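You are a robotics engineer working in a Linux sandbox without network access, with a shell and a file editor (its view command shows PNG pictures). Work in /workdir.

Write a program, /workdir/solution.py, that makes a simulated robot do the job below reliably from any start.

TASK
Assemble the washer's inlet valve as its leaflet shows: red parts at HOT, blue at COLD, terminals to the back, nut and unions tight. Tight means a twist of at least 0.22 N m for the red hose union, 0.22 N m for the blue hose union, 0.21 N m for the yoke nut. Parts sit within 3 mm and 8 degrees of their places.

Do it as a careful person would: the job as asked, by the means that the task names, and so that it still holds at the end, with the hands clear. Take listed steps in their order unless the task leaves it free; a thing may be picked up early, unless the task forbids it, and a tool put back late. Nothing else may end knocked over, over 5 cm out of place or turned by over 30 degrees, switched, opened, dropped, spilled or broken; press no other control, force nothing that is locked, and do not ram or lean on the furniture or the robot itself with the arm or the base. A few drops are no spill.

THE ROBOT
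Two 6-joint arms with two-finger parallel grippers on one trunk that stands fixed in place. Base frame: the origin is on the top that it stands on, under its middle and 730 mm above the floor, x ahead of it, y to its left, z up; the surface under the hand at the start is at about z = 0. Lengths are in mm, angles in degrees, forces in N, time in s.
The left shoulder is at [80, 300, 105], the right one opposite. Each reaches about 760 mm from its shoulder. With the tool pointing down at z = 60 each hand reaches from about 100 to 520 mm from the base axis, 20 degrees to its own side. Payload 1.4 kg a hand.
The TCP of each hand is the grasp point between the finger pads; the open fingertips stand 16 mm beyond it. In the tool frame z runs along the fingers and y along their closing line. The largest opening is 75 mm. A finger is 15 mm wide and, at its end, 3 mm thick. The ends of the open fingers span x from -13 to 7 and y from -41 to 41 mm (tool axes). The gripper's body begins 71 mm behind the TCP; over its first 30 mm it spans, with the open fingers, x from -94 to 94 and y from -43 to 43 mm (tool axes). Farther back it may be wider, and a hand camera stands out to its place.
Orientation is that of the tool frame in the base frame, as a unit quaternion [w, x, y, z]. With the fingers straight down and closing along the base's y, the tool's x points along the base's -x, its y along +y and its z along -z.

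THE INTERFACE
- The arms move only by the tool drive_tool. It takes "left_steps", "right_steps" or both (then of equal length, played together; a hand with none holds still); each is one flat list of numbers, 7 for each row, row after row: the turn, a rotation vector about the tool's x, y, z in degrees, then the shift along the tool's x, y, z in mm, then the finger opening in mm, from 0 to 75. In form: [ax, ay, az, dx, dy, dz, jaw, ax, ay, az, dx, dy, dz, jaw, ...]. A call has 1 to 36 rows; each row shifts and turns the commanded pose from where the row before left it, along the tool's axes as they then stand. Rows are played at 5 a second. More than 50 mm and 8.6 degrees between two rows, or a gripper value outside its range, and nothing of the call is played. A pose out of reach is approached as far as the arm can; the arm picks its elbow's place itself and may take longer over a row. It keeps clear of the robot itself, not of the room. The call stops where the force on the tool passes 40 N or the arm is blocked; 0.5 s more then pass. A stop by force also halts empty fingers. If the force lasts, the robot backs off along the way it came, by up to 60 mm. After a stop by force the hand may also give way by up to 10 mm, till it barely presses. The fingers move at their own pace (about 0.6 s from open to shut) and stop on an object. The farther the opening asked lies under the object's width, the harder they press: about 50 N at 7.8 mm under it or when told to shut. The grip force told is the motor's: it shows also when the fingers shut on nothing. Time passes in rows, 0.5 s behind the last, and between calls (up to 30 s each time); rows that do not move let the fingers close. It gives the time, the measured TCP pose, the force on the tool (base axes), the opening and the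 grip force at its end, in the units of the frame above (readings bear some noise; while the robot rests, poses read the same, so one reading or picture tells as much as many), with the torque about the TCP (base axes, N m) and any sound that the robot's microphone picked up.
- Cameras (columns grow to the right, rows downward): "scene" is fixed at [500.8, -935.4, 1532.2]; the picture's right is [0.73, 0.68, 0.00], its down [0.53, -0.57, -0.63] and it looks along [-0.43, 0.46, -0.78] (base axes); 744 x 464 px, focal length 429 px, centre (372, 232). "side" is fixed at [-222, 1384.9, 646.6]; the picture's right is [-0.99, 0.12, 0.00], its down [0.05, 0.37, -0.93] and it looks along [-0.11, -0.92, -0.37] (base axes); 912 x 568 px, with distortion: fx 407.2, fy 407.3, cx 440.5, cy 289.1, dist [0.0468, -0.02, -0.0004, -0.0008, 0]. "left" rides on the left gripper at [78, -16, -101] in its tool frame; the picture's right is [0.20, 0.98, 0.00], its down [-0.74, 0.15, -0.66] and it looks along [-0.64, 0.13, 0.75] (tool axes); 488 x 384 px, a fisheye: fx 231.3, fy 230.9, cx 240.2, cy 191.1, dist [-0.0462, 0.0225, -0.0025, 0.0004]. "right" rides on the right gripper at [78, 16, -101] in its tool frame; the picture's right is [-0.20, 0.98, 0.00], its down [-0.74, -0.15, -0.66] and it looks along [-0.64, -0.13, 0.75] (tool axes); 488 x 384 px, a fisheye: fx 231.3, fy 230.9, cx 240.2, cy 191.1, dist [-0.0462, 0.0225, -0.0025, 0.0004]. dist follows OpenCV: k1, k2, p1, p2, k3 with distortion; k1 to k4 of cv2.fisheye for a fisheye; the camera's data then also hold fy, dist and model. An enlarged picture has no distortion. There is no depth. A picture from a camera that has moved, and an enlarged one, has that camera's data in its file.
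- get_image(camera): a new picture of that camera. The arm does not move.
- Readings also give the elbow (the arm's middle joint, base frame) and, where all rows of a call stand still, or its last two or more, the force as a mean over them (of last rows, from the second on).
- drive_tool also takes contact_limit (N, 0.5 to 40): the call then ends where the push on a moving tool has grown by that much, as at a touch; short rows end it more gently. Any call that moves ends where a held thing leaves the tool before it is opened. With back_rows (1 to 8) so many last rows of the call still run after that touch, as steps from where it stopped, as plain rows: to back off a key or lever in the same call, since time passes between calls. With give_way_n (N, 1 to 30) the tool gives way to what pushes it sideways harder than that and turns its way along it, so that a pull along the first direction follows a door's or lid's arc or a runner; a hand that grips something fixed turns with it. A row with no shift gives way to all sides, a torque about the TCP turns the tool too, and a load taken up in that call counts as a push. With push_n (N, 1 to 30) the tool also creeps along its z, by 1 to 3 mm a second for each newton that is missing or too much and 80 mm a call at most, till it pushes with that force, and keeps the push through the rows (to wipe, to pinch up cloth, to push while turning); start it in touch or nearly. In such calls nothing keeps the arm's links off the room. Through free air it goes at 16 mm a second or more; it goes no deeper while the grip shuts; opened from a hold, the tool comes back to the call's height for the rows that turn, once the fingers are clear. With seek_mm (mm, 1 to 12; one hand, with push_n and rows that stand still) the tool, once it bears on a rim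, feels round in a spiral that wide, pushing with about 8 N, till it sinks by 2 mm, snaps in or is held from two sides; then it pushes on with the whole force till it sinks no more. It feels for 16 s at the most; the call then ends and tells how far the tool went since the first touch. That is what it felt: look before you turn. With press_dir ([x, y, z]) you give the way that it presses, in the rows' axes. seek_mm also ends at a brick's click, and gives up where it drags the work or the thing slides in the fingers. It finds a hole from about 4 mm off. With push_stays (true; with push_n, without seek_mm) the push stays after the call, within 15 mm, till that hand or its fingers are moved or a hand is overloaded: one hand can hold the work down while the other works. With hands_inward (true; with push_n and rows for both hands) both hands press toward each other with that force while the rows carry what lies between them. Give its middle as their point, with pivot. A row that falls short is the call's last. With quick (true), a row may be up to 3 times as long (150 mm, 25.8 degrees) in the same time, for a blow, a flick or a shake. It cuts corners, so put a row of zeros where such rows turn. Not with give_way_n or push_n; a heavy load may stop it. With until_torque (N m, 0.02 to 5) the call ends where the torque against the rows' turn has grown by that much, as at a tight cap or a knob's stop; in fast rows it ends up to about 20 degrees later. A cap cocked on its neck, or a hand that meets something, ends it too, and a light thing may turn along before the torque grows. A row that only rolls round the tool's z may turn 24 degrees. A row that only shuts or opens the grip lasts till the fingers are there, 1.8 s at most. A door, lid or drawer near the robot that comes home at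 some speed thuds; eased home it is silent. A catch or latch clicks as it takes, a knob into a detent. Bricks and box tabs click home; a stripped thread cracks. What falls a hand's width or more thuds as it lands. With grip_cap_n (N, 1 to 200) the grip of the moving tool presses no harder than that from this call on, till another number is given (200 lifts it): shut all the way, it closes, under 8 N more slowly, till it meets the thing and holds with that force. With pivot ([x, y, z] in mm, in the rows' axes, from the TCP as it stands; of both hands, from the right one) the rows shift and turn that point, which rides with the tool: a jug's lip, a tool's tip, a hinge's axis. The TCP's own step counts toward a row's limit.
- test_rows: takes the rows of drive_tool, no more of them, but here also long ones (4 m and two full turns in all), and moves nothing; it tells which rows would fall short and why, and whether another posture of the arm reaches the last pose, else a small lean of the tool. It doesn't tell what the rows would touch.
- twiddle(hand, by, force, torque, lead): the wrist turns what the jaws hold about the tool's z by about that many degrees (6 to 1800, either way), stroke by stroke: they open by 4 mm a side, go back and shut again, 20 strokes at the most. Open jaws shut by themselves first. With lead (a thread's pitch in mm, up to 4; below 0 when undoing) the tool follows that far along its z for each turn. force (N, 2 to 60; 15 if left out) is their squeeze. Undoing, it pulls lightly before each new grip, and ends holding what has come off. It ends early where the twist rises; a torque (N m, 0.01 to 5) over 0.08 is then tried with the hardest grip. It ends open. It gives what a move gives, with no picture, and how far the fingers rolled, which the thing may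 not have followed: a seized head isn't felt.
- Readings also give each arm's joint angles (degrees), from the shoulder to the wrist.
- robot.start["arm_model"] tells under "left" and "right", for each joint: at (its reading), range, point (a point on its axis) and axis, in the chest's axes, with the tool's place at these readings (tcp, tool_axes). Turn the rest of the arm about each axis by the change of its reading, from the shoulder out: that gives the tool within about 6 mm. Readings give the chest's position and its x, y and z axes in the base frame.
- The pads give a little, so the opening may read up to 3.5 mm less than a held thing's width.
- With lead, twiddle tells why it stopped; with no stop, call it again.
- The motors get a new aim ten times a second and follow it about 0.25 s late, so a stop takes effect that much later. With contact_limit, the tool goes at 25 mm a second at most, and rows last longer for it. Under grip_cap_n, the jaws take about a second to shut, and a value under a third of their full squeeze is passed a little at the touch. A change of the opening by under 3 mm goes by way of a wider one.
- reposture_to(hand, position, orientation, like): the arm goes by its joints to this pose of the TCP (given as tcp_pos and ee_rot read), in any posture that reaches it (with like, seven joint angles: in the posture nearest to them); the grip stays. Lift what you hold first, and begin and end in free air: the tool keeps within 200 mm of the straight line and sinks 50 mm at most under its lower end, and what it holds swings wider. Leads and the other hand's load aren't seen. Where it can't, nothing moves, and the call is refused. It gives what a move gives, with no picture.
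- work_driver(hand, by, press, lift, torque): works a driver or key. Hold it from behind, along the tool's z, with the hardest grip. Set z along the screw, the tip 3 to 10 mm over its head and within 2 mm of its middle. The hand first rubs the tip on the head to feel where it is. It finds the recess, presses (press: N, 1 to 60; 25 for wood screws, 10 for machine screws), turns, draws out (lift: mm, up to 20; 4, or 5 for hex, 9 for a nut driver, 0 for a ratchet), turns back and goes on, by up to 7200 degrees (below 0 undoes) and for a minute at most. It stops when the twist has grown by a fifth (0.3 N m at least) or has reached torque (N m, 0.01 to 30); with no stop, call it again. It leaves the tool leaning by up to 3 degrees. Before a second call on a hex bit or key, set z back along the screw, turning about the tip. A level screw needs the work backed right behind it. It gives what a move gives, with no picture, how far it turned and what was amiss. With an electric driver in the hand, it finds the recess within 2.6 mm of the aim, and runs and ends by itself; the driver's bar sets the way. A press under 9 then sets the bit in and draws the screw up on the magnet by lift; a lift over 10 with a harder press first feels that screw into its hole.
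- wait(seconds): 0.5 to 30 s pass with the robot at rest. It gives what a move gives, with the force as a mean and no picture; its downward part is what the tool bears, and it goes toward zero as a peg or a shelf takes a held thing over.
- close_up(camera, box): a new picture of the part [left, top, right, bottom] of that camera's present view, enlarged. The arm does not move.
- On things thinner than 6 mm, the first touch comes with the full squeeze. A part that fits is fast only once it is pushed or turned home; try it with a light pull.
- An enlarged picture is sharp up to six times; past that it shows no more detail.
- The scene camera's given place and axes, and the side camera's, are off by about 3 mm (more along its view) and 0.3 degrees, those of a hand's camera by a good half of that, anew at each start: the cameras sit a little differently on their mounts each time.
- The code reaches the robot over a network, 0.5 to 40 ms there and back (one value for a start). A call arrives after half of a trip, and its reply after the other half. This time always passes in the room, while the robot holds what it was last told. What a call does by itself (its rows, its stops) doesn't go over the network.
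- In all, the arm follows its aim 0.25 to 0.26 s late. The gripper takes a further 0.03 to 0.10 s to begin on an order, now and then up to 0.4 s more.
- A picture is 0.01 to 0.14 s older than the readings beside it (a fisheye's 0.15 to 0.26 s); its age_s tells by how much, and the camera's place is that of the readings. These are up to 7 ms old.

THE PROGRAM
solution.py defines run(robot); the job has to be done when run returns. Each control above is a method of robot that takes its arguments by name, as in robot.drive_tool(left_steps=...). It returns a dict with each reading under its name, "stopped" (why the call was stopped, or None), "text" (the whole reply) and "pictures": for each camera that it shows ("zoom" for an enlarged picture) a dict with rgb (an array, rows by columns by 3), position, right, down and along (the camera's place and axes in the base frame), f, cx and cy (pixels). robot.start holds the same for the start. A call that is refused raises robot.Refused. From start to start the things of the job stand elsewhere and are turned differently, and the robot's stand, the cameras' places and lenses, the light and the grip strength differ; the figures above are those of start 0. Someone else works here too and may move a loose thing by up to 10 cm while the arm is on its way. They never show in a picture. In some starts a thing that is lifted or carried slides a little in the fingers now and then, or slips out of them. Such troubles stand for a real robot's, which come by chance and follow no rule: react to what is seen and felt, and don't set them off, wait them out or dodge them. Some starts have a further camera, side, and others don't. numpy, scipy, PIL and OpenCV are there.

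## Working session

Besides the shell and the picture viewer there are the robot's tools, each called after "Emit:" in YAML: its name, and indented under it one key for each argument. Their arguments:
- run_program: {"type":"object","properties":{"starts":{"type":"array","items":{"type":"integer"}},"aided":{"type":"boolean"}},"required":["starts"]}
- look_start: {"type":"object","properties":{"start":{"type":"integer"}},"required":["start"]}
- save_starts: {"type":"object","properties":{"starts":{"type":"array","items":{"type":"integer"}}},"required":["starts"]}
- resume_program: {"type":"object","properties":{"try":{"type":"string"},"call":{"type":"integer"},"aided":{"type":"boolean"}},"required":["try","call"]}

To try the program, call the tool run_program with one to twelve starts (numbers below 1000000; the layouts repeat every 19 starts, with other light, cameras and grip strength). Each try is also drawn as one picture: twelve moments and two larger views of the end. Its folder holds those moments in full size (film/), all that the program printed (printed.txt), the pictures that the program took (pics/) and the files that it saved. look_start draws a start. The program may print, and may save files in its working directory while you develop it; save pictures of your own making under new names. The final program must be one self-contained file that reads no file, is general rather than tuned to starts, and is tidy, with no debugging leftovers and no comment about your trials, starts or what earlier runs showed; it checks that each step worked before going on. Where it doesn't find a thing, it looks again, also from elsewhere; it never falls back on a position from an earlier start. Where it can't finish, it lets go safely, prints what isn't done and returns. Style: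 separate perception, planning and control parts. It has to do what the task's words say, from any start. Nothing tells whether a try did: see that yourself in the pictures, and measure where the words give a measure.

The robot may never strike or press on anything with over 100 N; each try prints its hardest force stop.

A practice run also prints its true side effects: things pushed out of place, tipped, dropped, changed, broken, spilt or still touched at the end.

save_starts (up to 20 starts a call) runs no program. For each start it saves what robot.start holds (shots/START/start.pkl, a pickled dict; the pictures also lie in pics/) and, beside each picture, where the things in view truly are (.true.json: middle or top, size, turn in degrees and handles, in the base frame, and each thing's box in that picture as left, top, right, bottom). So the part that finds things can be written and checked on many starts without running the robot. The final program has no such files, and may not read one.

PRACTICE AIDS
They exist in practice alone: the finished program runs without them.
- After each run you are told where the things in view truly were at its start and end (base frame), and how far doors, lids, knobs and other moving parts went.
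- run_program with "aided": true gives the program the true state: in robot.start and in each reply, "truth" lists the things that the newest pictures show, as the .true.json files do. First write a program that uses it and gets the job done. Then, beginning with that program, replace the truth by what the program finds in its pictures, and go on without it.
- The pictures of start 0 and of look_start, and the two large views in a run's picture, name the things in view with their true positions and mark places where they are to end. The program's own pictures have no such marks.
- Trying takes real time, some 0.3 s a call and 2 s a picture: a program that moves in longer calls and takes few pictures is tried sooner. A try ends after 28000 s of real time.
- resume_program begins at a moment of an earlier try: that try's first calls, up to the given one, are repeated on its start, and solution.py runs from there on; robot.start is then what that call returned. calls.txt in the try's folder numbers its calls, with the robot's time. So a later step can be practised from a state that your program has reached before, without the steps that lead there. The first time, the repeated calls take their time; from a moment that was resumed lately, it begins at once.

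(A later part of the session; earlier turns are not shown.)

View /workdir/runs/044_start395/film.png

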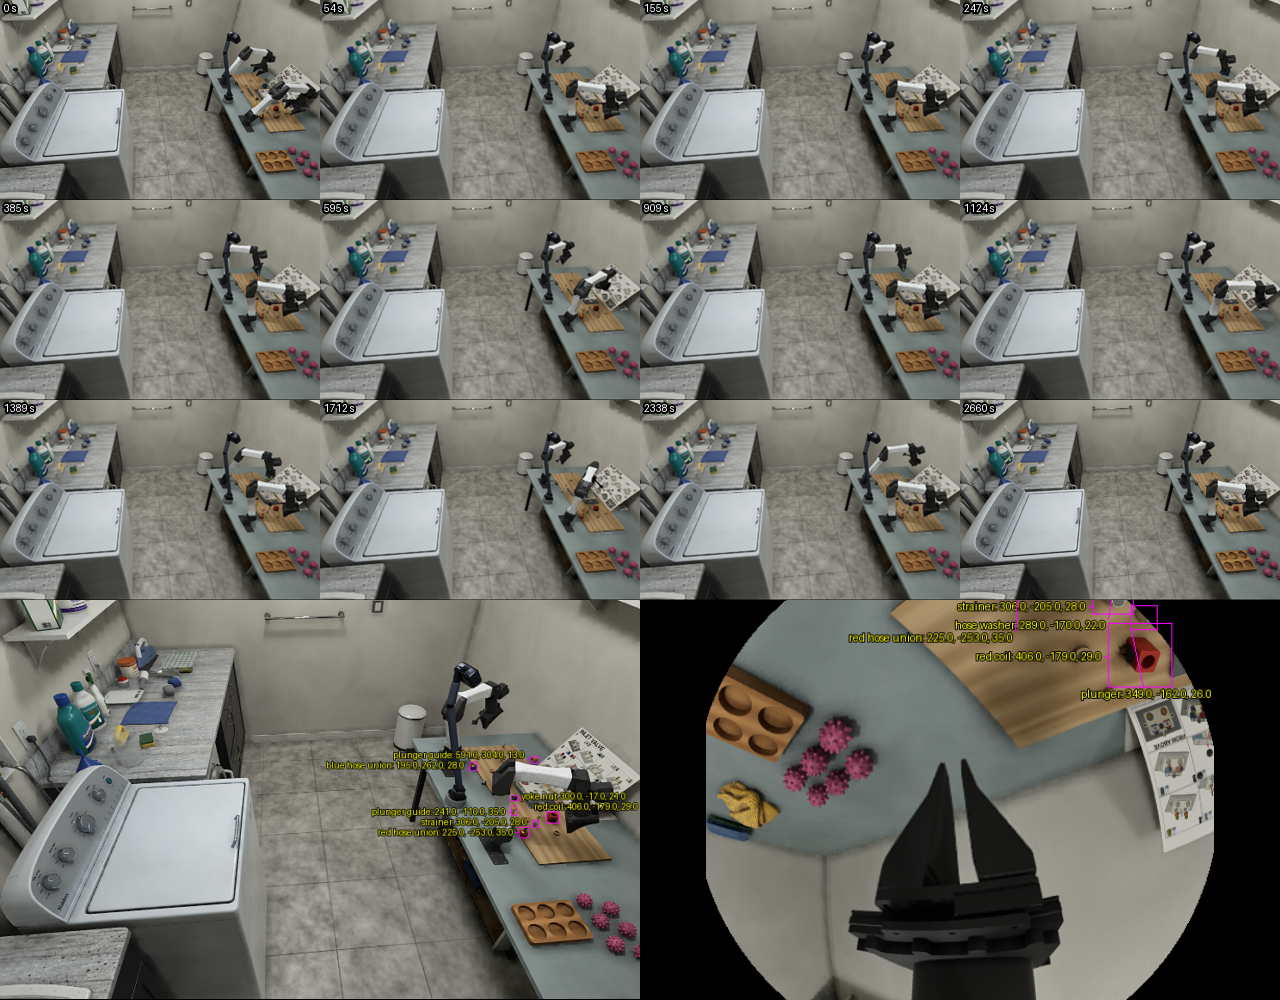

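```bash
cd /workdir; cat src/d_catalogue.py src/e_pictures.py src/f_finding.py
```

```text
# =============================================================================
# Models: the valve on its board, the parts, and the steps of the leaflet
# =============================================================================

# The valve's frame lies in the middle of its top face: x to the back, y towards HOT.
VALVE_TOP, BOARD_TOP, REST_TOP = 48, 12, 20
SOCKET_X, SOCKET_Y, INLET_X, INLET_Y, INLET_TOP, STUD_TOP = 30.0, 40.0, -30.0, 45.0, 22.66, 60.7
HOT, COLD = 1, -1

VALVE = Shape(
    [box((-56, 56), (-77.9, 77.9), (-25.4, 0.1), corner=9.9), box((-74.2, 74.2), (-114.4, 114.4), (-27.45, -26.85)),
     lathe([(6.85, 0), (6.85, 37.6), (2.9, 37.6), (2.9, STUD_TOP)], x=SOCKET_X),
     rod(np.array([56.0, 0, -13]), np.array([79.0, 0, -13]), 7.5)]
    + [lathe([(12.37, 0.87), (12.37, 10.4), (13.19, 11.4), (13.19, 21.55), (12.07, INLET_TOP)], x=INLET_X, y=y)
       for y in (INLET_Y, -INLET_Y)],
    [line for side in (HOT, COLD) for line in (circle(13.73, 0, SOCKET_X, side * SOCKET_Y),
                                               circle(18, 0.87, INLET_X, side * INLET_Y),
                                               circle(9.65, INLET_TOP, INLET_X, side * INLET_Y))])
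BOARD = Shape([box((-205, 125), (-440, 440), (-48, -36))], [rounded(165, 440, 0, -36, x=-40)])
RINGS = [(x, side * y, r, z) for side in (HOT, COLD)
         for x, y, r, z in ((59, 250, 10.5, -28), (-37, 281, 13.5, -28), (-130, 190, 11, -28), (-130, 190, 7, -23))]
RESTS = Shape([box((-159, -121), (y - 3.5, y + 3.5), (-36, -28)) for y in (55, 96)]
              + [lathe([(r - 4, -36), (r, -36), (r, z), (r - 4, z)], x=x, y=y, hollow=True) for x, y, r, z in RINGS],
              [circle(radius, z, x, y) for x, y, r, z in RINGS for radius in (r, r - 4)])

# The leaflet leans back behind the board; its frame lies on the table under the middle of its lower edge.
LEANING, BEHIND_BOARD = pose([0, 0, 5], turn('y', 30)), pose([134, 0, -VALVE_TOP])
LEAFLET = Shape([Solid(apply(LEANING, box((0, 1), (-210, 210), (0, 297)).rings))],
                [apply(LEANING, [[0, -110, 13], [0, -200, 13], [0, -200, 73], [0, -110, 73]])])


def leaflet_room(margin):
    """The room that the leaflet takes up with its prop, and a margin to each side."""
    return Shape([Solid([rounded(150 - 0.29 * z, 210 + margin, 0, z, 144 + 0.29 * z) for z in range(0, 300, 22)])])


# Where the fingers may take a part: a span along its axis, its width there, the headings of the tool and its greatest
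# lean from the axis, the squeeze in N, whether the part keeps its pose in it, what counts against the hold, and how far
# the closing fingers draw the part along their line.
Hold = namedtuple('Hold', 'low high width headings lean squeeze exact drawback draw', defaults=((0,), 180, 30, True, 0, 0))


def grips_for(holds):
    """The tool's poses in a part's frame that some holds allow, and the hold of each."""
    grips, owners = [], []
    for hold in holds:
        yaw, lean = grid(hold.headings, [lean for lean in range(-175, 181, 5) if abs(lean) <= hold.lean])
        slack = (hold.high - hold.low) / 2 - FINGERTIP_HALF_WIDTH * np.abs(sin(lean))
        z = (hold.low + hold.high) / 2 - slack * np.clip(2 * cos(lean), -1, 1)
        tips = rotate(turn('z', yaw), np.c_[3.5 * sin(lean), 0 * z, z])
        grips += list(pose(tips, hand_axes(yaw, lean)) @ pose(-FINGERTIP))
        owners += [hold] * len(z)
    return np.array(grips), owners


class Kind:
    """A kind of part; its frame lies in the middle of its foot.

    rests: the tilts at which it can lie on a level; period: the spin after which it looks alike.
    """

    def __init__(self, name, solids, lines, holds, rests, period=15):
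        self.name, self.shape, self.rests, self.period = name, Shape(solids, lines), rests, period
        self.height, self.cloud = self.shape.vertices[:, 2].max(), self.shape.cloud(3)
        self.paint = Counter(self.shape.skin[2]).most_common(1)[0][0]
        foot = self.shape.vertices[self.shape.vertices[:, 2] < 0.1]
        self.tipping = arctan(np.abs(foot[:, 1]).max(initial=4), self.cloud[:, 2].mean())
        self.grips, self.holds = grips_for(holds)

    def respun(self, T, like):
        """The pose that looks just as T does and is spun most like another."""
        spun = heading(upright(inverse(T) @ like)[:3, 0])
        return T @ spin(spun if self.period <= 15 else spun - wrap(spun, self.period))


def grounded(kind, poses):
    """Poses of a part, each moved to have its lowest point at height 0."""
    return raised(poses, -apply(poses, np.vstack([kind.shape.vertices, [0, 0, 0]]))[..., 2].min(-1))


DIAPHRAGM = Kind('diaphragm',
                 [lathe([(12.65, 0), (12.9, 0.55), (12.9, 7.9)], 'black'),
                  lathe([(8.24, 7.9), (8.24, 14.85), (7.6, 15.5), (5.27, 15.5), (5.27, 7.9)], 'grey')],
                 [circle(8.24, 7.9), circle(8.24, 14.85), circle(5.27, 15.5), circle(5.27, 7.9)],
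                 [Hold(10.3, 16, 16.5, lean=35), Hold(1, 12, 25.8)], (0, 122, 180))
PLUNGER = Kind('plunger', [lathe([(4, 0), (4.96, 0.9), (4.96, 27), (4.02, 28.1)], 'steel')],
               [circle(4.96, 27), circle(4.02, 28.1)], [Hold(14, 27, 10)], (0, 90))
GUIDE = Kind('plunger guide',
             [lathe([(16.48, 0), (16.48, 4), (11.36, 4), (11.36, 35.95), (9.96, 38.3), (4.96, 38.3), (4.96, 44), (4, 45.8)],
                    'yellow')],
             [circle(16.48, 0), circle(8.5, 0), circle(16.48, 4), circle(9.96, 38.3), circle(4, 45.8)],
             [Hold(18, 36, 22.7)], (0, 98))
YOKE = Kind('coil yoke', [box((-12.9, 12.9), (-61.7, 61.7), (3.7, 4), 'steel')],
            [circle(5.65, 4, 0, 39.9), circle(5.65, 4, 0, -39.9), circle(3.6, 4)],
            [Hold(-3, 4, 26, (90,), 50), Hold(0.6, 4, 26, (90,), 30, drawback=3)], (0,), period=180)
NUT = Kind('yoke nut',
           [lathe([(7, 0), (7.7, 0.8), (7.7, 5.7)], 'yellow'),
            Solid([circle(r, z, lobes=0.75) for r, z in ((13.7, 5.7), (13.7, 15), (12, 16.9))], 'black')],
           [circle(5.55, 16.9, lobes=0.3), circle(3.3, 16.9)], [Hold(6, 16, 25.6, squeeze=45)], (0, 55, 90, 180), period=60)
BANDS = [(z, z + 1.65) for z in (4, 12.85, 21.7, 28.6)]
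STRAINER = Kind('strainer',
                [lathe([(5.9, 0), (8.25, 4), (8.25, 29.35), (7.7, 31.1)], 'steel')]
                + [lathe([(8.6, low), (8.6, high)]) for low, high in BANDS],
                [circle(8.6, z) for band in BANDS for z in band] + [circle(7.7, 31.1)], [Hold(20, 30, 17)], (0, 90, 180))
WASHER = Kind('hose washer',
              [lathe([(8.9, 0), (12.3, 0), (12.67, 0.4), (12.67, 3.4), (12.15, 3.95), (8.9, 3.95)], 'orange', hollow=True)],
              [circle(8.9, 3.95), circle(8.9, 0.02)], [Hold(0.6, 3.9, 25, lean=20, squeeze=3)], (0,))
COILS, UNIONS = {}, {}
for _side, _colour in ((HOT, 'red'), (COLD, 'blue')):
    COILS[_side] = Kind(f'{_colour} coil',
                        [Solid([rounded(19 - d, 19 - d, 5.1 - d, z) for d, z in ((0.4, 0), (0, 0.4), (0, 33.55), (0.4, 33.95))],
                               _colour),
                         box((19, 25.6), (-10.6, 10.6), (8, 23.9), 'black'),
                         *(box((25.6, 34), ys, (15.45, 16.25), 'yellow') for ys in ((-8.5, -2.5), (2.5, 8.5)))],
                        [circle(11.93, 33.95), rounded(18.8, 18.8, 5.1, 33.85)], [Hold(18, 30, 38, (0, 180))], (0, 90), period=360)
    UNIONS[_side] = Kind(f'{_colour} hose union',
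                         [lathe([(18, 0), (18.35, 14.6), (17.3, 17.6)], _colour),
                          lathe([(13.95, 17.7), (13.95, 21.7), (5.8, 24.5), (7.25, 28.5), (7.25, 39.8), (6, 44.8)], 'yellow')],
                         [circle(13.95, 17.75), circle(13.95, 21.7), circle(4.45, 44.8), circle(14.2, 0)], [Hold(3, 15, 36)], (0, 113))
COIL_UNDER_YOKE = Hold(26, 33, 38, (90, 270), 35, squeeze=10)
KINDS = [DIAPHRAGM, PLUNGER, GUIDE, YOKE, NUT, STRAINER, WASHER, *COILS.values(), *UNIONS.values()]


class Step:
    """One part's place on the valve.

    entry: how far over its seat the part first meets what it goes onto; onto: the step that put that there;
    drop: how far over its seat the fingers have to let go; thread, pitch and twist: of its thread, if any;
    clamps: the steps whose parts can no longer be turned after it;
    home: the height over its seat under which it is past all that it could catch on.
    """

    def __init__(self, name, kind, seat, entry, onto=None, drop=0.0, thread=0.0, pitch=0.0, twist=0.0, clamps=()):
        self.name, self.kind, self.seat, self.entry, self.onto = name, kind, pose(seat), entry, onto
        self.drop, self.thread, self.pitch, self.twist, self.clamps = drop, thread, pitch, twist, clamps
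        self.home = (entry + drop) / 2 if drop else thread + 1.5


def leaflet_steps():
    sockets, inlets = [], []
    for side, label in ((HOT, 'HOT'), (COLD, 'COLD')):
        x, y = SOCKET_X, side * SOCKET_Y
        diaphragm = Step(f'diaphragm at {label}', DIAPHRAGM, (x, y, -7.5), 7.5)
        plunger = Step(f'plunger at {label}', PLUNGER, (x, y, 0.4), 7.6, diaphragm)
        guide = Step(f'plunger guide at {label}', GUIDE, (x, y, 0), 28.4, plunger)
        sockets.append([diaphragm, plunger, guide, Step(f'coil at {label}', COILS[side], (x, y, 4), 41.8, guide)])
        x, y = INLET_X, side * INLET_Y
        strainer = Step(f'strainer at {label}', STRAINER, (x, y, 0.5), 22.2, drop=4)
        washer = Step(f'washer at {label}', WASHER, (x, y, INLET_TOP), 9, strainer, drop=2)
        union = Step(f'hose union at {label}', UNIONS[side], (x, y, 12.7), 18.8, washer, thread=6.5, pitch=2.2, twist=0.22)
        inlets.append([strainer, washer, union])
    return [*(step for pair in zip(*sockets) for step in pair),
            Step('yoke', YOKE, (SOCKET_X, 0, 38.3), STUD_TOP - 38.3),
            Step('yoke nut', NUT, (SOCKET_X, 0, 42.5), STUD_TOP - 42.5, thread=7, pitch=1.0, twist=0.21,
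                 clamps=[stack[-1] for stack in sockets]),
            *(step for pair in zip(*inlets) for step in pair)]


STEPS = leaflet_steps()


class Thing:
    """A part that has been found. trust: how well its picture fitted; step: the one it was fitted in, if any."""

    def __init__(self, kind, T, trust):
        self.kind, self.pose, self.trust, self.step = kind, T, trust, None

    @property
    def middle(self):
        return apply(self.pose, self.kind.shape.middle)

    def overlaps(self, other):
        points = apply(inverse(self.pose) @ other.pose, other.kind.cloud)
        return norm(self.middle - other.middle) < 13 or self.kind.shape.contains(points).sum() > 3


class Bench:
    """What is known to stand on the table. The board's frame is the valve's as it was first found."""

    def __init__(self, valve):
        self.valve, self.board, self.things = valve, valve, []
        self.place_leaflet(valve @ BEHIND_BOARD, margin=55)

    def place_leaflet(self, seen, margin):
        self.leaflet = leaflet_room(margin), levelled(seen, 0)
        self.ground = Relief(self.fixtures())

    def fixtures(self):
        return [(STAND, np.eye(4)), (VALVE, self.valve), (BOARD, self.board), (RESTS, self.board), self.leaflet]

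    def move_valve(self, seen):
        valve = levelled(seen, VALVE_TOP)
        for thing in self.things:
            if thing.step:
                thing.pose = valve @ inverse(self.valve) @ thing.pose
        self.valve = valve

    def shapes(self, without=None):
        return self.fixtures() + [(thing.kind.shape, thing.pose) for thing in self.things if thing is not without]

    def assembly(self, without=None):
        """The valve with the parts on it, in its own frame."""
        return combined([(VALVE, np.eye(4))] + [(thing.kind.shape, inverse(self.valve) @ thing.pose)
                                                for thing in self.things if thing.step and thing is not without])

    def fitted(self, step):
        return next((thing for thing in self.things if thing.step is step), None)

    def seat(self, step):
        return self.valve @ step.seat

    def height_over_seat(self, part, step):
        return part.pose[2, 3] - self.seat(step)[2, 3]

    def way_in(self, step, height):
        """Where a part belongs at some height over its seat: it follows the lean of what it passes over."""
        seat, base = self.seat(step), self.fitted(step.onto) if step.onto and not step.thread else None
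        if base is None:
            return raised(seat, height)
        foot, top = (apply(base.pose, [[0, 0, 0], [0, 0, base.kind.height]]) - seat[:3, 3]) * [1, 1, 0]
        share = np.clip(height / step.entry, 0, 1)
        return shifted(seat, share * top + (0 if step.drop else 1 - share) * foot + height * UP)

    def next_step(self):
        return next((step for step in STEPS if not self.fitted(step)), None)

    def missing(self, trust=0.0):
        return Counter(step.kind for step in STEPS) - Counter(thing.kind for thing in self.things if thing.trust >= trust)

    def candidates(self, kind):
        """The most trusted loose parts of a kind, no more than are still needed."""
        needed = sum(step.kind is kind and not self.fitted(step) for step in STEPS)
        return sorted((thing for thing in self.things if thing.kind is kind and not thing.step),
                      key=lambda thing: -thing.trust)[:needed]

    def enter(self, found):
        """Adds a part, unless one that was seen better stands in its place."""
        rivals = [thing for thing in self.things if not thing.step and thing.overlaps(found)]
        if all(thing.trust < found.trust for thing in rivals):
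            same = next((thing for thing in rivals if thing.kind is found.kind), found)
            same.pose, same.trust = found.pose, found.trust
            self.things = [thing for thing in self.things if thing not in rivals] + [same]

    def forget(self, things):
        self.things = [thing for thing in self.things if thing not in things]

    def is_seated(self, part, step, slack=0.0):
        """Whether a part is in its place, or no more than slack over it."""
        off = inverse(self.seat(step)) @ part.pose
        spun = abs(wrap(heading(upright(off)[:3, 0]), part.kind.period)) if part.kind.period > 90 else 0
        return norm(off[:2, 3]) < 2.5 and -3 < off[2, 3] < 2.3 + slack and tilt(off) < 9 and spun < 4.5


# =============================================================================
# Perception: views, and fitting a shape to the edges in them
# =============================================================================

class Lens:
    """Projects between a camera's own frame and its pixels."""

    def __init__(self, f, centre, k=None):
        self.f, self.centre, self.k, self.fisheye = np.array(f), np.array(centre), k, k is not None

    @classmethod
    def of(cls, picture):
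        f, centre = [picture['f'], picture.get('fy', picture['f'])], np.array([picture['cx'], picture['cy']])
        return cls(f, centre - 0.5, picture['dist']) if picture.get('model') == 'fisheye' else cls(f, centre - 0.2)

    def _bent(self, theta):
< truncated lines 270-389 >
...e view that lie near a shape's outline, and how a step of the shape moves that."""

    def __init__(self, view, shape, T, reach):
        scale = view.scale(apply(T, shape.middle))
        self.reach = np.clip(reach * scale, 2.0, 24.0)
        self.points, pixels, normals, lengths = view.outline(shape, T, max(8 / scale, shape.radius / 40))
        self.weights = np.minimum(lengths / 8, 1)
        moved = view.project(self.points[:, None] + 0.01 * np.eye(3)) - pixels[:, None]
        slopes = np.sum(moved * normals[:, None], 2) / 0.01
        self.jacobian = np.c_[slopes, np.radians(np.cross(self.points - T[:3, 3], slopes))]
        if len(pixels):
            self.places, self.clarity = view.edges_across(pixels, normals, self.reach)

    def pull(self, step, narrowing):
        """Where the edges draw each outline point after a step, how firmly, and how well it lies on one."""
        spread = max(self.reach * narrowing, 0.6)
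        shares = self.clarity * np.exp(-0.5 * ((self.places - (self.jacobian @ step)[:, None]) / spread) ** 2)
        total = shares.sum(1)
        firmness = self.weights * total / (total + 0.15) / spread ** 2
        return (shares * self.places).sum(1) / (total + 1e-9), firmness, shares.max(1)


class Fit:
    """The pose at which a shape best lies on the edges in some views.

    doubt is the covariance of the guess; reaches tell how far edges are sought, pass by pass.
    score is the share of the outline that lies on edges; information is the inverse covariance.
    """

    def __init__(self, shape, guess, views, doubt, reaches=(2.0, 1.0, 0.5, 0.3), start=None):
        self.pose, self.score = guess if start is None else start, 0.0
        self.information = prior = np.linalg.inv(doubt)
        for reach in reaches:
            searches = [EdgeSearch(view, shape, self.pose, reach) for view in views]
            searches = [search for search in searches if search.weights.sum() > 3]
            if not searches:
                self.score = 0.0
                return
            J, step = np.vstack([search.jacobian for search in searches]), np.zeros(6)
            held_back = prior @ difference(guess, self.pose)
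            for narrowing in np.geomspace(1, 0.25, 7):
                targets, firmness, matches = np.hstack([search.pull(step, narrowing) for search in searches])
                self.information = (J.T * firmness) @ J + prior
                step = np.linalg.solve(self.information, (J.T * firmness) @ targets + held_back)
            self.pose = nudged(self.pose, step)
            self.score = np.average(matches, weights=np.hstack([search.weights for search in searches]))


def doubt(shift, angle, axes=np.eye(3)):
    """The covariance of a pose from its standard deviations along and about some axes."""
    basis = np.kron(np.eye(2), axes[:3, :3])
    return basis @ np.diag(np.r_[np.broadcast_to(shift, 3), np.broadcast_to(angle, 3)] ** 2.0) @ basis.T


# =============================================================================
# Perception: finding things
# =============================================================================

def camera_mount(picture, read_tool, opening):
    """The camera's pose in the tool frame, set right by where it sees the fingers."""
    axes = Rotation.from_matrix(np.column_stack([picture[key] for key in ('right', 'down', 'along')])).as_matrix()
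    told = inverse(read_tool) @ pose(picture['position'], axes)
    fit = Fit(fingers(opening), np.eye(4), [View.whole(picture, told, [])], doubt(3, 0.1), (2.5, 1.5, 1, 0.7))
    return inverse(fit.pose) @ told if fit.score > 0.3 else told


CONVINCING = 0.54

# Each paint as the logarithms of its red and of its blue over its green.
PAINTS = {'wood': (0.24, -0.33), 'grey': (0.03, -0.03), 'yellow': (0.2, -0.66), 'orange': (0.62, -0.54),
          'red': (0.85, -0.2), 'blue': (-0.3, 0.4)}


class Clues:
    """A view's edges by direction, and its paints, on a grid of cells; known outlines are left out."""

    CELL, RIM, DIRECTIONS = 0.7, 95, np.arange(0, 180, 15)

    def __init__(self, view, point, known=()):
        self.view, self.cell = view, self.CELL * view.scale(point)
        rgb, valid = (cv2.resize(image, None, fx=1 / self.cell, fy=1 / self.cell, interpolation=cv2.INTER_AREA)
                      for image in (view.rgb, view.valid))
        gx, gy = colour_gradients(lab_colours(rgb), 0.7)
        across = np.float32([norm(gx * cos(a) + gy * sin(a)) for a in self.DIRECTIONS])
        self.size, counted = np.array(valid.shape[::-1]), np.array([valid] * len(across))
        for shape, T in known:
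            _, pixels, normals, _ = view.outline(shape, T, 1.5)
            for cell, direction in zip(self.cells(pixels).tolist(), self.directions(normals)):
                for k in range(direction - 2, direction + 3):
                    cv2.circle(counted[k % len(counted)], cell, 5, 0, -1)
        self.edges = clarity(np.maximum(across - 1.5 * np.roll(across, 6, 0), 0)) * counted
        logs, brightness = np.log(cv2.GaussianBlur(rgb, (0, 0), 0.7) + 6.0), rgb.max(-1)
        nearest = norm((logs[..., ::2] - logs[..., 1:2])[:, :, None] - list(PAINTS.values())).argmin(-1)
        self.paints = {name: nearest == k for k, name in enumerate(PAINTS)}
        grey, dark = self.paints['grey'], brightness < 0.6 * np.percentile(brightness, 75)
        self.paints.update(black=dark, grey=grey & (brightness > 0.4 * np.percentile(brightness, 75)), steel=grey & (brightness > 40))
        layers = [*enumerate(self.edges - 0.25 * counted), *((name, (mask - 0.7) * valid) for name, mask in self.paints.items())]
        self.layers = {key: np.pad(np.float32(layer), self.RIM) for key, layer in layers}

    def cells(self, pixels):
        return np.clip((pixels + 0.5) / self.cell, 0, self.size - 1).astype(int)

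    def directions(self, normals):
        return np.round(heading(normals) / 15).astype(int) % len(self.DIRECTIONS)

    def patches(self, shape, T):
        """Cells, paints and areas of a shape's visible skin. Steel mirrors its surroundings unless it faces up."""
        points, normals, paints = shape.skin
        eye = apply(inverse(T), self.view.eye)
        facing = np.sum(normals * unit(eye - points), 1)
        seen = (facing > 0.3) & ((paints != 'steel') | (rotate(T, normals)[:, 2] > 0.8))
        seen[seen] = ~shape.hides(eye, points[seen]) & self.view.shows(apply(T, points[seen]))
        return self.cells(self.view.project(apply(T, points[seen]))), paints[seen], facing[seen] * PATCH ** 2

    def likeness(self, kind, T):
        """The share of a part's main paint that shows where it should."""
        cells, paints, areas = self.patches(kind.shape, T)
        areas = areas * (paints == kind.paint)
        return self.paints[kind.paint][cells[:, 1], cells[:, 0]] @ areas / max(areas.sum(), 1)

    def painted_area(self, paint, point, radius):
        (x, y), (rows, columns) = self.cells(self.view.project(point)), np.indices(self.size[::-1])
        return self.paints[paint][np.hypot(columns - x, rows - y) < radius / self.CELL].sum() * self.CELL ** 2

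    def slide(self, shape, T, reach):
        """The evidence for a shape at its best place on the same level within reach, and its pose there."""
        view, reach = self.view, min(int(reach / self.CELL), self.RIM)
        _, pixels, normals, lengths = view.outline(shape, T, 2.5)
        cells, paints, areas = self.patches(shape, T)
        total = np.zeros((2 * reach + 1, 2 * reach + 1), np.float32)
        for (x, y), key, weight in zip(np.vstack([self.cells(pixels), cells]) + self.RIM, [*self.directions(normals), *paints],
                                       np.float32(np.r_[lengths / self.cell * self.CELL, 0.1 * areas])):
            total += weight * self.layers[key][y - reach:y + reach + 1, x - reach:x + reach + 1]
        middle, (row, column) = apply(T, shape.middle), np.unravel_index(total.argmax(), total.shape)
        place = view.on_level(view.project(middle) + self.cell * np.array([column - reach, row - reach]), middle[2])
        return total.max(), shifted(T, place - middle)

    def busy_pixels(self):
        """Pixels round which edges run in more than one direction, the busiest first."""
        sums = np.array([cv2.GaussianBlur(np.maximum(layer - 0.3, 0), (0, 0), 5 / self.CELL) for layer in np.float32(self.edges)])
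        busy = sums.sum(0) - np.abs(np.tensordot(np.exp(2j * np.radians(self.DIRECTIONS)), sums, 1))
        rows, columns = np.nonzero((busy > 0.22) & (busy == cv2.dilate(busy, np.ones((21, 21)))))
        return (np.c_[columns, rows][np.argsort(-busy[rows, columns])] + 0.5) * self.cell - 0.5


def best_fit(shape, guess, views, covariance, enough, reaches=(2, 1, 0.5, 0.3)):
    """A fit from the guess; unless that scores enough, also from the likeliest poses within the doubt."""
    best = Fit(shape, guess, views, covariance, reaches)
    reach, scatter = 3 * np.sqrt(np.diag(covariance)[:3].max()), RANDOM.multivariate_normal(np.zeros(6), covariance, 30)
    for view in views:
        if best.score < enough:
            clues = Clues(view, apply(guess, shape.middle))
            slid = [clues.slide(shape, T, reach) for T in [guess, *nudged(guess, scatter)]]
            for _, start in slid[:1] + sorted(slid[1:], key=lambda found: -found[0])[:4]:
                fit = Fit(shape, guess, views, covariance, reaches, start)
                best = fit if fit.score > best.score + 0.02 else best
    return best


def unexplained(view, point, bench):
    """Points round which a view shows more than the fixtures would, the most striking first."""
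    pixels = Clues(view, point, [(VALVE, bench.valve), (BOARD, bench.board), (RESTS, bench.board)]).busy_pixels()
    pixels = pixels[view.behind([bench.leaflet, (STAND, np.eye(4))]).shows(view.on_level(pixels, 0))]
    high, low = view.on_level(pixels, VALVE_TOP + 8), view.on_level(pixels, BOARD_TOP + 10)
    return np.where((bench.ground.height(high) >= VALVE_TOP)[:, None], high, low)


def attitudes(kind, tilts):
    """Poses of a part that cover all its looks at some tilts, each with its lowest point at height 0."""
    spins = np.arange(0, kind.period, min(15, 400 / kind.shape.radius) if kind.period > 15 else 15)
    poses = pose(R=np.array([turn('z', a) @ turn('x', tilt) @ turn('z', b) for tilt in tilts
                             for a in np.linspace(0, 360, int(sin(tilt) * 20) + 1, endpoint=False)
                             for b in (range(0, kind.period, 90) if tilt == 90 else spins - a)]))
    return grounded(kind, poses)


def supported(kind, T, level, ground):
    """Whether there is ground at this level under a part's lowest points."""
    vertices = apply(T, kind.shape.vertices)
    foot = vertices[vertices[:, 2] < vertices[:, 2].min() + 1]
    return level in ground.heights_near(foot.mean(0), 3 + 0.7 * norm(foot - foot.mean(0)).max())


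def guesses(clues, kind, point, ground, standing):
    """The likeliest poses of a part near a point: standing, or else lying or leaning on a ledge."""
    view, shape, found = clues.view, kind.shape, []
    reach = 8 + 0.9 * shape.radius
    levels = ground.heights_near(point, reach + 15) & {0, BOARD_TOP, REST_TOP, VALVE_TOP}
    for level in levels:
        leans = [lean for lean in (20, 42) if level < max(levels) and sin(lean) * shape.radius < 20]
        tilts = [0] if standing else [*kind.rests[1:], *leans]
        for T in raised(attitudes(kind, tilts), level) if tilts else []:
            middle = apply(T, shape.middle)
            evidence, T = clues.slide(shape, shifted(T, view.on_level(view.project(point), middle[2]) - middle), reach)
            if supported(kind, T, level, ground):
                found.append((evidence, T))
    return [T for _, T in sorted(found, key=lambda guess: -guess[0])[:4]]


def recognise(view, point, kinds, bench, known, expected=None, leeway=10):
    """The part that best accounts for what a view shows near a point, beside the known shapes; or None.

    A part that is expected there is known by its outline alone, all others by their paint too.
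    """
    clues = Clues(view.behind(known), point, known + [(VALVE, bench.valve), (BOARD, bench.board)])
    kinds = [kind for kind in kinds
             if clues.painted_area(kind.paint, point, kind.shape.radius + 10) > 0.15 * kind.shape.radius ** 2]

    def appraise(kind, guess, by_outline):
        shape, level = kind.shape, tilt(guess) < 3
        fit = Fit(shape, guess, [clues.view], doubt((3, 3, 1), (0.3, 0.3, 8) if level else 4), (2, 1, 0.6, 0.4))
        evidence, trust = clues.slide(shape, fit.pose, 0)[0], fit.score - (0 if level else 0.12)
        clear = fit.score > 0.4 and evidence > (2 if level else 25) + 0.05 * shape.radius ** 2
        alike = by_outline and trust > CONVINCING or clues.likeness(kind, fit.pose) > np.clip(1 - fit.score, 0.35, 0.55)
        there = norm(view.project(apply(fit.pose, kind.cloud)) - view.project(point)).min() < leeway * view.scale(point)
        return [(evidence * trust, Thing(kind, fit.pose, trust))] if clear and alike and there else []

    found, best = [], None
    for guess in [expected.pose, clues.slide(expected.kind.shape, expected.pose, 8)[1]] if expected else []:
        found += appraise(expected.kind, guess, True)
    for standing in (True, False):
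        for kind in kinds:
            for guess in guesses(clues, kind, point, bench.ground, standing):
                found += appraise(kind, guess, False)
        best = max(found, key=lambda merit_and_thing: merit_and_thing[0], default=(0, None))[1]
        if best and best.trust > CONVINCING:
            break
    return best


def blobs(mask, least):
    stats, middles = cv2.connectedComponentsWithStats(np.uint8(mask))[2:]
    return middles[1:][stats[1:, cv2.CC_STAT_AREA] >= least]


def find_valve(view, shape):
    """Fits the valve's shape wherever a red and a blue patch lie as far apart as the rings of its inlets."""
    r, g, b = np.moveaxis(cv2.GaussianBlur(view.rgb, (0, 0), 0.8) + 1.0, 2, 0)
    reds = view.on_level(blobs((r > 2.0 * g) & (r > 45), 15), VALVE_TOP)
    blues = view.on_level(blobs((b > 1.7 * r) & (b > 45), 15), VALVE_TOP)
    best = None
    for red in reds[norm(reds - view.eye) < 480]:
        for blue in blues[np.abs(norm(blues - red) - 2 * INLET_Y) < 25]:
            guess = pose((red + blue) / 2, turn('z', heading(red - blue) - 90)) @ pose([-INLET_X, 0, 0])
            fit = best_fit(shape, guess, [view], doubt((12, 12, 8), 4), 0.7, (6, 3, 1.5, 1))
            best = fit if best is None or fit.score > best.score else best
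    return best if best is not None and best.score > 0.45 else None


def find_leaflet(views, guess):
    starts = guess @ pose(np.column_stack(grid([0, 20], range(-96, 97, 16), [0])))
    best = max((Fit(LEAFLET, guess, views, doubt((15, 40, 4), (0.5, 1, 3)), (12, 8, 5), start) for start in starts),
               key=lambda fit: fit.score)
    return best if best.score > 0.55 else None
```

```bash
cd /workdir; cat src/k_scout.py src/m_job.py
```

```text
# =============================================================================
# Control: looking for things and at them
# =============================================================================

SURE, TRUSTED = 0.35, 0.45


class Scout:
    """Takes the cameras to where they are needed, and keeps the bench up to date with what they see.

    letdowns: parts as they were taken to be at a mishap; each makes a like find in its place less trusted.
    """

    def __init__(self, station):
        self.station, self.letdowns, self.valve_astray = station, [], False

    @property
    def bench(self):
        return self.station.bench

    def look_from(self, arm, tools, opening, margin=12):
        """Takes a hand to the first of some poses that it can get to. Tells whether there was one."""
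        tools = tools[usable(arm, tools, self.station.relief(arm), margin)]
        return any(self.station.reach(arm, tool, opening) for tool in tools[:4])

    def get_bearings(self):
        """Finds the valve with each arm, and learns that arm's errors from views in many postures."""
        station, calibration = self.station, self.station.calibration
        for arm in station.arms:
            fit = self.seek_valve(arm)
            calibration.learn(arm.side, arm.q, fit)
            station.bench = Bench(calibration.valve)
            tools = lookouts(arm, calibration.valve[:3, 3], [200, 240, 290], [-70, -35, 0, 35, 70], [0, 12, 25], [-20, 0, 20])
            for tool in varied(arm, tools[usable(arm, tools, station.relief(arm), 18) & (tools[:, 2, 3] > 135)], 7):
                if station.reach(arm, tool):
                    view = arm.close_up(calibration.valve[:3, 3], 230)
                    fit = best_fit(VALVE, calibration.valve, [view], doubt(8, 2.5), 0.7, (8, 4, 2, 1, 0.6))
                    if fit.score > 0.5:
                        calibration.learn(arm.side, arm.q, fit)
            station.bench = Bench(calibration.valve)
            station.park(arm)

    def seek_valve(self, arm):
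        middle = self.bench.valve[:3, 3] if self.bench else np.array([380.0, 0.0, VALVE_TOP])
        for x, y in ((0, 0), (0, 80), (0, -80), (-60, 40), (-60, -40), (0, 170), (0, -170), (-120, 100), (-120, -100)):
            point = middle + [x, y, 0]
            if self.look_from(arm, lookouts(arm, point, [330, 290], [0], [12, 24]), WIDE_OPEN):
                fit = find_valve(arm.close_up(point, 360), self.bench.assembly() if self.bench else VALVE)
                if fit:
                    return fit
        raise Trouble('the valve is not to be found')

    def seek_leaflet(self):
        """Looks at the leaflet from both sides. Till it is found, the hands give it a wide berth."""
        station, bench, guess = self.station, self.bench, self.bench.leaflet[1]
        for aside in (210, 130, 290):
            views = []
            for arm in station.arms:
                tools = lookouts(arm, apply(guess, [35, aside * arm.side, 70]), [380, 420], [0], [30, 40])
                if self.look_from(arm, tools, NARROW, margin=18):
                    views.append(arm.close_up(apply(guess, LEAFLET.middle), 600).behind([(BOARD, bench.board)]))
                    station.park(arm)
            if fit := find_leaflet(views, guess):
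                bench.place_leaflet(fit.pose, margin=7)
                return

    def take_stock(self):
        self.seek_leaflet()
        self.survey(search_points(self.bench, 80), lambda: not self.bench.missing(TRUSTED))

    def find_valve_again(self):
        arm = max(self.station.arms, key=lambda arm: arm.side * self.bench.valve[1, 3])
        self.station.park(self.station.other(arm))
        arm.correction = np.eye(4)
        self.bench.move_valve(self.seek_valve(arm).pose)
        self.valve_astray = False

    def search(self, kinds, near=None):
        """Looks for missing parts of some kinds: first round a place, then on the board and ever farther off it."""
        points = search_points(self.bench, 180)
        areas = [] if near is None else [points[norm((points - near)[:, :2]) < radius] for radius in (50, 140)]
        for area in [*areas, search_points(self.bench, 80)]:
            self.survey(area, lambda: not set(kinds) & set(self.bench.missing(TRUSTED)))
        self.survey(points, lambda: not set(kinds) & set(self.bench.missing()))

    def survey(self, points, enough):
        """Looks at all the points that can be seen, or till there is enough."""
        station, worth = self.station, np.ones(len(points))
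        for arm in sorted(station.arms, key=lambda arm: -arm.side * points[:, 1].sum()):
            other = station.other(arm)
            own = norm(points - arm_base(arm.side)) < norm(points - arm_base(other.side)) + 30
            if worth @ own < 1 or enough():
                continue
            station.park(other)
            arm.correction = np.eye(4)
            for _ in range(10):
                tool, gain = plan_look(arm, points[own], worth[own], station.relief(arm), self.high_things(arm))
                if gain < 1.2 or enough():
                    break
                if station.reach(arm, tool, NARROW):
                    self.look_round(arm, points, worth, own)

    def high_things(self, arm):
        return self.station.other(arm).body() + [(STAND, np.eye(4)), (self.bench.assembly(), self.bench.valve)]

    def look_round(self, arm, points, worth, own):
        """Examines enlarged views of the points that are in sight, and takes the worth off them."""
        blockers = self.high_things(arm) + [(links(arm.side, arm.q), np.eye(4))]
        camera = arm.tool @ arm.mount
        sighted = in_plain_view(camera[:3, 3], points) & arm.sees(arm.tool[None], points, arm.jaw)[0]
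        wanted = sighted & own & View.whole(arm.first_picture, camera, blockers).shows(points) & (worth > 0)
        tried = []
        while wanted.sum() > 1:
            near = norm(points[wanted, None] - points[wanted]) < 110
            middle = points[wanted][near[near.sum(1).argmax()]].mean(0)
            view = arm.close_up(middle, 260)
            self.examine(arm, view, middle, points, self.bench.missing(TRUSTED), tried)
            view = view.behind(blockers)
            seen = sighted & np.all([view.shows(points + [*shift, 0]) for shift in 12 * np.r_[np.eye(2), -np.eye(2)]], 0)
            worth[wanted & (norm(points - middle) < 110)] *= 0.3
            worth[seen] = 0
            wanted &= ~seen & (norm(points - middle) >= 110)

    def examine(self, arm, view, middle, area, sought, tried):
        """Takes a closer look at each unknown thing that a view shows in an area, and enters the parts among them."""
        bench, arms = self.bench, self.station.other(arm).body() + [(links(arm.side, arm.q), np.eye(4))]
        for point in unexplained(view.behind(arms), middle, bench):
            far = view.eye + (point - view.eye) * view.eye[2] / (view.eye[2] - point[2])
            on_valve = not view.behind([(VALVE, bench.valve)]).shows(far[None])[0]
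            lost = [part.kind for part in self.letdowns if part.kind in bench.missing()]
            kinds = [kind for kind in sought if not on_valve or kind in lost]
            known = [(thing.kind.shape, thing.pose) for thing in bench.things]
            if (not kinds or norm((area - point)[:, :2]).min() > 25 or any(norm(point - other) < 14 for other in tried)
                    or not view.behind(known).shows(far + 6 * np.r_[np.eye(3), -np.eye(3)]).all()
                    or not arm.sees(arm.tool[None], point[None], arm.jaw).all()):
                continue
            tried.append(point)
            found = recognise(arm.close_up(point, 100).behind(arms), point, kinds, bench, known)
            if found:
                found.trust *= 0.8 ** sum(part.kind is found.kind and part.overlaps(found) for part in self.letdowns)
                bench.enter(found)

    def confirm(self, arm, part):
        """Finds a part anew from over its place, and any unknown thing beside it."""
        bench, middle = self.bench, part.middle
        view = arm.close_up(middle, 100 + part.kind.shape.radius)
        others = [(thing.kind.shape, thing.pose) for thing in bench.things if thing is not part] + [(VALVE, bench.valve)]
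        found = recognise(view, middle, [part.kind], bench, others, part, leeway=40)
        if found is None:
            raise Trouble('it is not where it was')
        part.pose, part.trust = part.kind.respun(found.pose, part.pose), max(part.trust, found.trust)
        self.examine(arm, view, middle, middle + 40 * np.r_[np.eye(3), -np.eye(3)], KINDS, [])

    def find_again(self, part, step):
        """Finds a part after a mishap: over its seat if it was near that, else wherever it has got to."""
        bench, place = self.bench, part.middle
        if norm((place - bench.seat(step)[:3, 3])[:2]) < 25:
            arm, last = self.look_at_seat(step), part.pose
            for guess in (bench.seat(step) @ spin(heading((inverse(bench.valve) @ last)[:3, 0])), last):
                part.pose = guess
                if self.measure_at_valve(arm, part, doubt((2, 2, 4), 6), 0.45):
                    return
        bench.forget([thing for thing in bench.things if thing is part or not thing.step and norm(thing.middle - place) < 50])
        self.letdowns.append(part)
        self.search([part.kind], place)

    def look_at_seat(self, step):
        """Has both hands look at a seat, the nearer one from close by. Gives that one's arm."""
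        station, point = self.station, self.bench.seat(step)[:3, 3]
        arm = min(station.arms, key=lambda arm: norm(arm.tool[:3, 3] - point))
        station.post(station.other(arm))
        tools = lookouts(arm, point, [220, 250], [-70, -35, 0, 35, 70], [0, 12, 25])
        tools = tools[np.argsort(norm(arm.readings_for(tools) - arm.q))]
        if not self.look_from(arm, tools[arm.sees(tools, point[None], WIDE_OPEN)[:, 0]], WIDE_OPEN):
            raise Trouble('there is no place to look at its seat from')
        return arm

    def measure(self, arm, part, covariance):
        """Sets a part's pose right by a close view. Tells whether it was there."""
        view = arm.close_up(part.middle, part.kind.shape.radius * 2.4 + 25).behind(self.bench.shapes(without=part))
        return self.adopt(part, best_fit(part.kind.shape, part.pose, [view], covariance, 0.8), SURE)

    @staticmethod
    def adopt(part, fit, least):
        if fit.score < least:
            return False
        part.pose = fit.pose
        return True

    def in_the_way(self, part):
        """The arms, and what they hold apart from this part."""
        arms = self.station.arms
        loads = [(arm.load.kind.shape, arm.tool @ arm.load_pose) for arm in arms if arm.load not in (None, part)]
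        return [piece for arm in arms for piece in arm.body()] + loads

    def anchored_view(self, arm, part, width):
        """A close view of a part at the valve, after setting the arm right by what it sees of the valve."""
        bench, reaches = self.bench, (3, 1.5, 0.8, 0.5)
        assembly, blockers = bench.assembly(part), self.in_the_way(part) + [(part.kind.shape, part.pose)]
        view = arm.close_up(part.middle, max(width, part.kind.shape.radius * 2.4))
        views = [view.behind(blockers)]
        fit = Fit(assembly, bench.valve, views, doubt(1.5, 0.3), reaches)
        if fit.score < 0.4:
            views.append(arm.close_up(part.middle, 2 * width).behind(blockers))
            fit = Fit(assembly, bench.valve, views, doubt(1.5, 0.3), reaches)
        if fit.score < 0.5:
            wider = best_fit(assembly, bench.valve, views, doubt((6, 6, 1.5), (0.3, 0.3, 3)), 1, reaches)
            fit = wider if wider.score > max(fit.score + 0.05, SURE) else fit
        if fit.score < 0.28:
            self.valve_astray = True
            raise Trouble('the valve is not where it was')
        off = difference(fit.pose, bench.valve)
        if self.station.watcher is arm and (norm(off[:2]) > 1.5 or abs(off[5]) > 0.8):
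            bench.move_valve(fit.pose)
        correction = bench.valve @ inverse(fit.pose)
        arm.correction, view.camera = correction @ arm.correction, correction @ view.camera
        return view

    def views_at_valve(self, worker, part):
        """A close view of a part at the valve from each hand."""
        station, watcher = self.station, self.station.other(worker)
        station.post(watcher)
        views = [self.anchored_view(watcher, part, 150), self.anchored_view(worker, part, 110)][::-1]
        station.watcher = watcher
        for view in views:
            view.blockers = self.in_the_way(part)
        return views

    def measure_at_valve(self, worker, part, covariance, least=SURE):
        """Sets a part's pose right by a view from each hand. Tells whether it was there."""
        views = [view.behind([(self.bench.assembly(part), self.bench.valve)]) for view in self.views_at_valve(worker, part)]
        if worker.load is part:
            part.pose = worker.tool @ worker.load_pose
        found = self.adopt(part, best_fit(part.kind.shape, part.pose, views, covariance, 0.7), least)
        if worker.load is part:
            worker.load_pose = inverse(worker.tool) @ part.pose
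        return found
# =============================================================================
# The job
# =============================================================================

class Job:
    """Works through the leaflet's steps in their order, and gets over mishaps."""

    MOST_MISHAPS = 7

    def __init__(self, robot):
        self.station = Station(robot)
        self.scout = Scout(self.station)
        self.hands = Hands(self.station, self.scout)
        self.part, self.mishaps = None, Counter()

    @property
    def bench(self):
        return self.station.bench

    def do(self):
        self.scout.get_bearings()
        muddled, surveyed = False, False
        while step := self.bench.next_step():
            try:
                if muddled:
                    self.recover(step)
                if not surveyed:
                    self.scout.take_stock()
                muddled, surveyed = False, True
                self.install(step)
            except Trouble as trouble:
                print(f'{step.name}: {trouble}')
                self.mishaps[step], muddled = self.mishaps[step] + 1, True
                if self.mishaps[step] > self.MOST_MISHAPS:
                    return

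    def install(self, step):
        bench, hands = self.bench, self.hands
        part = self.choose(step)
        begun = bench.is_seated(part, step, step.thread)
        if step.clamps and not begun:
            self.square_up(step)
        self.part = part
        if step.thread or not begun:
            if begun:
                transfer = self.return_to_thread(part, step)
            else:
                transfer = self.fetch(part, step)
                hands.bring(step, transfer)
                self.check_base(step, transfer.arm)
                hands.insert(step, transfer)
            if step.thread:
                hands.screw(part, step, transfer)
            hands.withdraw(step, transfer)
            part.pose = bench.seat(step) @ spin(heading((inverse(bench.valve) @ part.pose)[:3, 0]))
            if not (self.scout.measure_at_valve(transfer.arm, part, doubt(1.5, 3)) and bench.is_seated(part, step)):
                raise Trouble('it does not sit in its place')
        part.step, part.trust, self.part = step, 1.0, None

    def check_base(self, step, arm):
        """Makes sure that the part which this step's part goes onto is still in its place."""
        base = step.onto and self.bench.fitted(step.onto)
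        if base and not (self.scout.measure_at_valve(arm, base, doubt(1, 2)) and self.bench.is_seated(base, step.onto)):
            base.step, self.part = None, base
            raise Trouble(f'the {base.kind.name} under it is out of place')

    def square_up(self, step):
        """Before a step clamps the coils, turns back any that the yoke has dragged round."""
        arm = self.scout.look_at_seat(step)
        for coil in map(self.bench.fitted, step.clamps):
            for allowed in (3, 3, 4, 5):
                if abs(self.skew(arm, coil)) < allowed:
                    break
                transfer = plan_squaring(self.station.arms, self.bench, coil)
                if transfer is None:
                    raise Trouble(f'there is no way to turn the {coil.kind.name} back')
                arm = transfer.arm
                self.come_over(coil, transfer)
                self.hands.turn_back(coil, transfer)
                self.hands.withdraw(coil.step, transfer)
            else:
                raise Trouble(f'the {coil.kind.name} does not stay square')

    def skew(self, arm, coil):
        """Looks at a fitted coil, and tells how far it is turned from its heading."""
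        if not self.scout.measure_at_valve(arm, coil, doubt(0.5, (0.5, 0.5, 8))):
            raise Trouble(f'the {coil.kind.name} is not to be seen in its place')
        return difference(coil.pose, self.bench.seat(coil.step))[5]

    def choose(self, step):
        """The loose part to use for a step: one that is at the seat already, else the one most to the seat's side."""
        if not self.bench.candidates(step.kind):
            self.scout.search([step.kind])
        if not self.bench.candidates(step.kind):
            raise Trouble('the part is not to be found')
        seat = self.bench.seat(step)[:3, 3]
        return min(self.bench.candidates(step.kind),
                   key=lambda part: (norm((part.middle - seat)[:2]) > 25, -part.middle[1] * step.seat[1, 3]))

    def plan(self, part, step, favourite=None):
        transfer = TransferPlanner(self.station.arms, self.bench, part, step, self.mishaps[step], favourite).best()
        if transfer is None:
            raise Trouble('there is no way to take it')
        return transfer

    def hover_over(self, part, transfer):
        """Gets the other arm out of the way, and takes the planned one over a part."""
        arm, other = transfer.arm, self.station.other(transfer.arm)
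        if transfer.final and (part.middle - self.bench.valve[:3, 3])[1] * other.side < 60:
            self.station.post(other)
        else:
            self.station.park(other)
        arm.correction = np.eye(4)
        self.station.go(arm, hover(arm, part.pose @ transfer.grip, self.station.relief(arm)), WIDE_OPEN)

    def fetch(self, part, step):
        """Gets a part into a hand in a grip that can seat it, by way of the board if need be."""
        for _ in range(6):
            first = self.plan(part, step)
            self.hover_over(part, first)
            seen = part.pose
            self.scout.confirm(first.arm, part)
            transfer = self.plan(part, step, first.arm)
            if (transfer.arm, transfer.final) != (first.arm, first.final) or np.abs(difference(part.pose, seen)).max() > 12:
                continue
            at_valve = norm((part.middle - self.bench.seat(step)[:3, 3])[:2]) < 25
            self.hands.pick(part, transfer, step.entry + 10 if at_valve else 25)
            if transfer.final:
                return transfer
            self.station.park(self.station.other(transfer.arm))
            self.hands.set_down(transfer.arm, transfer.goal @ inverse(transfer.arm.load_pose))
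        raise Trouble('it cannot be brought into the right grip')

    def return_to_thread(self, part, step):
        part.pose = upright(part.pose)
        transfer = self.plan(part, step)
        part.pose = raised(transfer.goal, difference(part.pose, transfer.goal)[2])
        self.come_over(part, transfer)
        return transfer

    def come_over(self, part, transfer):
        """Brings the open fingers close over a part that is on the valve."""
        self.hover_over(part, transfer)
        self.scout.views_at_valve(transfer.arm, part)
        transfer.arm.let_go(transfer.hold.width + STROKE_PLAY)
        transfer.arm.settle(backed_off(part.pose @ transfer.grip, 25), 2)

    def recover(self, step):
        """Frees the hands, and finds out where the part in work is now."""
        for arm in self.station.arms:
            if arm.load and self.bench.is_seated(arm.load, step, step.thread):
                arm.let_go(arm.opening + JAW_PLAY)
            self.hands.free(arm)
        if self.scout.valve_astray:
            self.scout.find_valve_again()
        if self.part in self.bench.things:
            self.scout.find_again(self.part, step)

    def finish(self):
        """Leaves the hands empty and clear, and tells what is not done."""
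        for arm in self.station.arms:
            try:
                self.hands.free(arm)
                self.station.park(arm)
            except Trouble as trouble:
                print(f'{arm.name} arm: {trouble}')
        undone = [step.name for step in STEPS if not (self.bench and self.bench.fitted(step))]
        print('Not done: ' + ', '.join(undone) if undone else 'The valve is assembled.')


def run(robot):
    job = Job(robot)
    try:
        job.do()
    except (Trouble, robot.Refused) as trouble:
        print(f'Stopped: {trouble}')
    job.finish()
```

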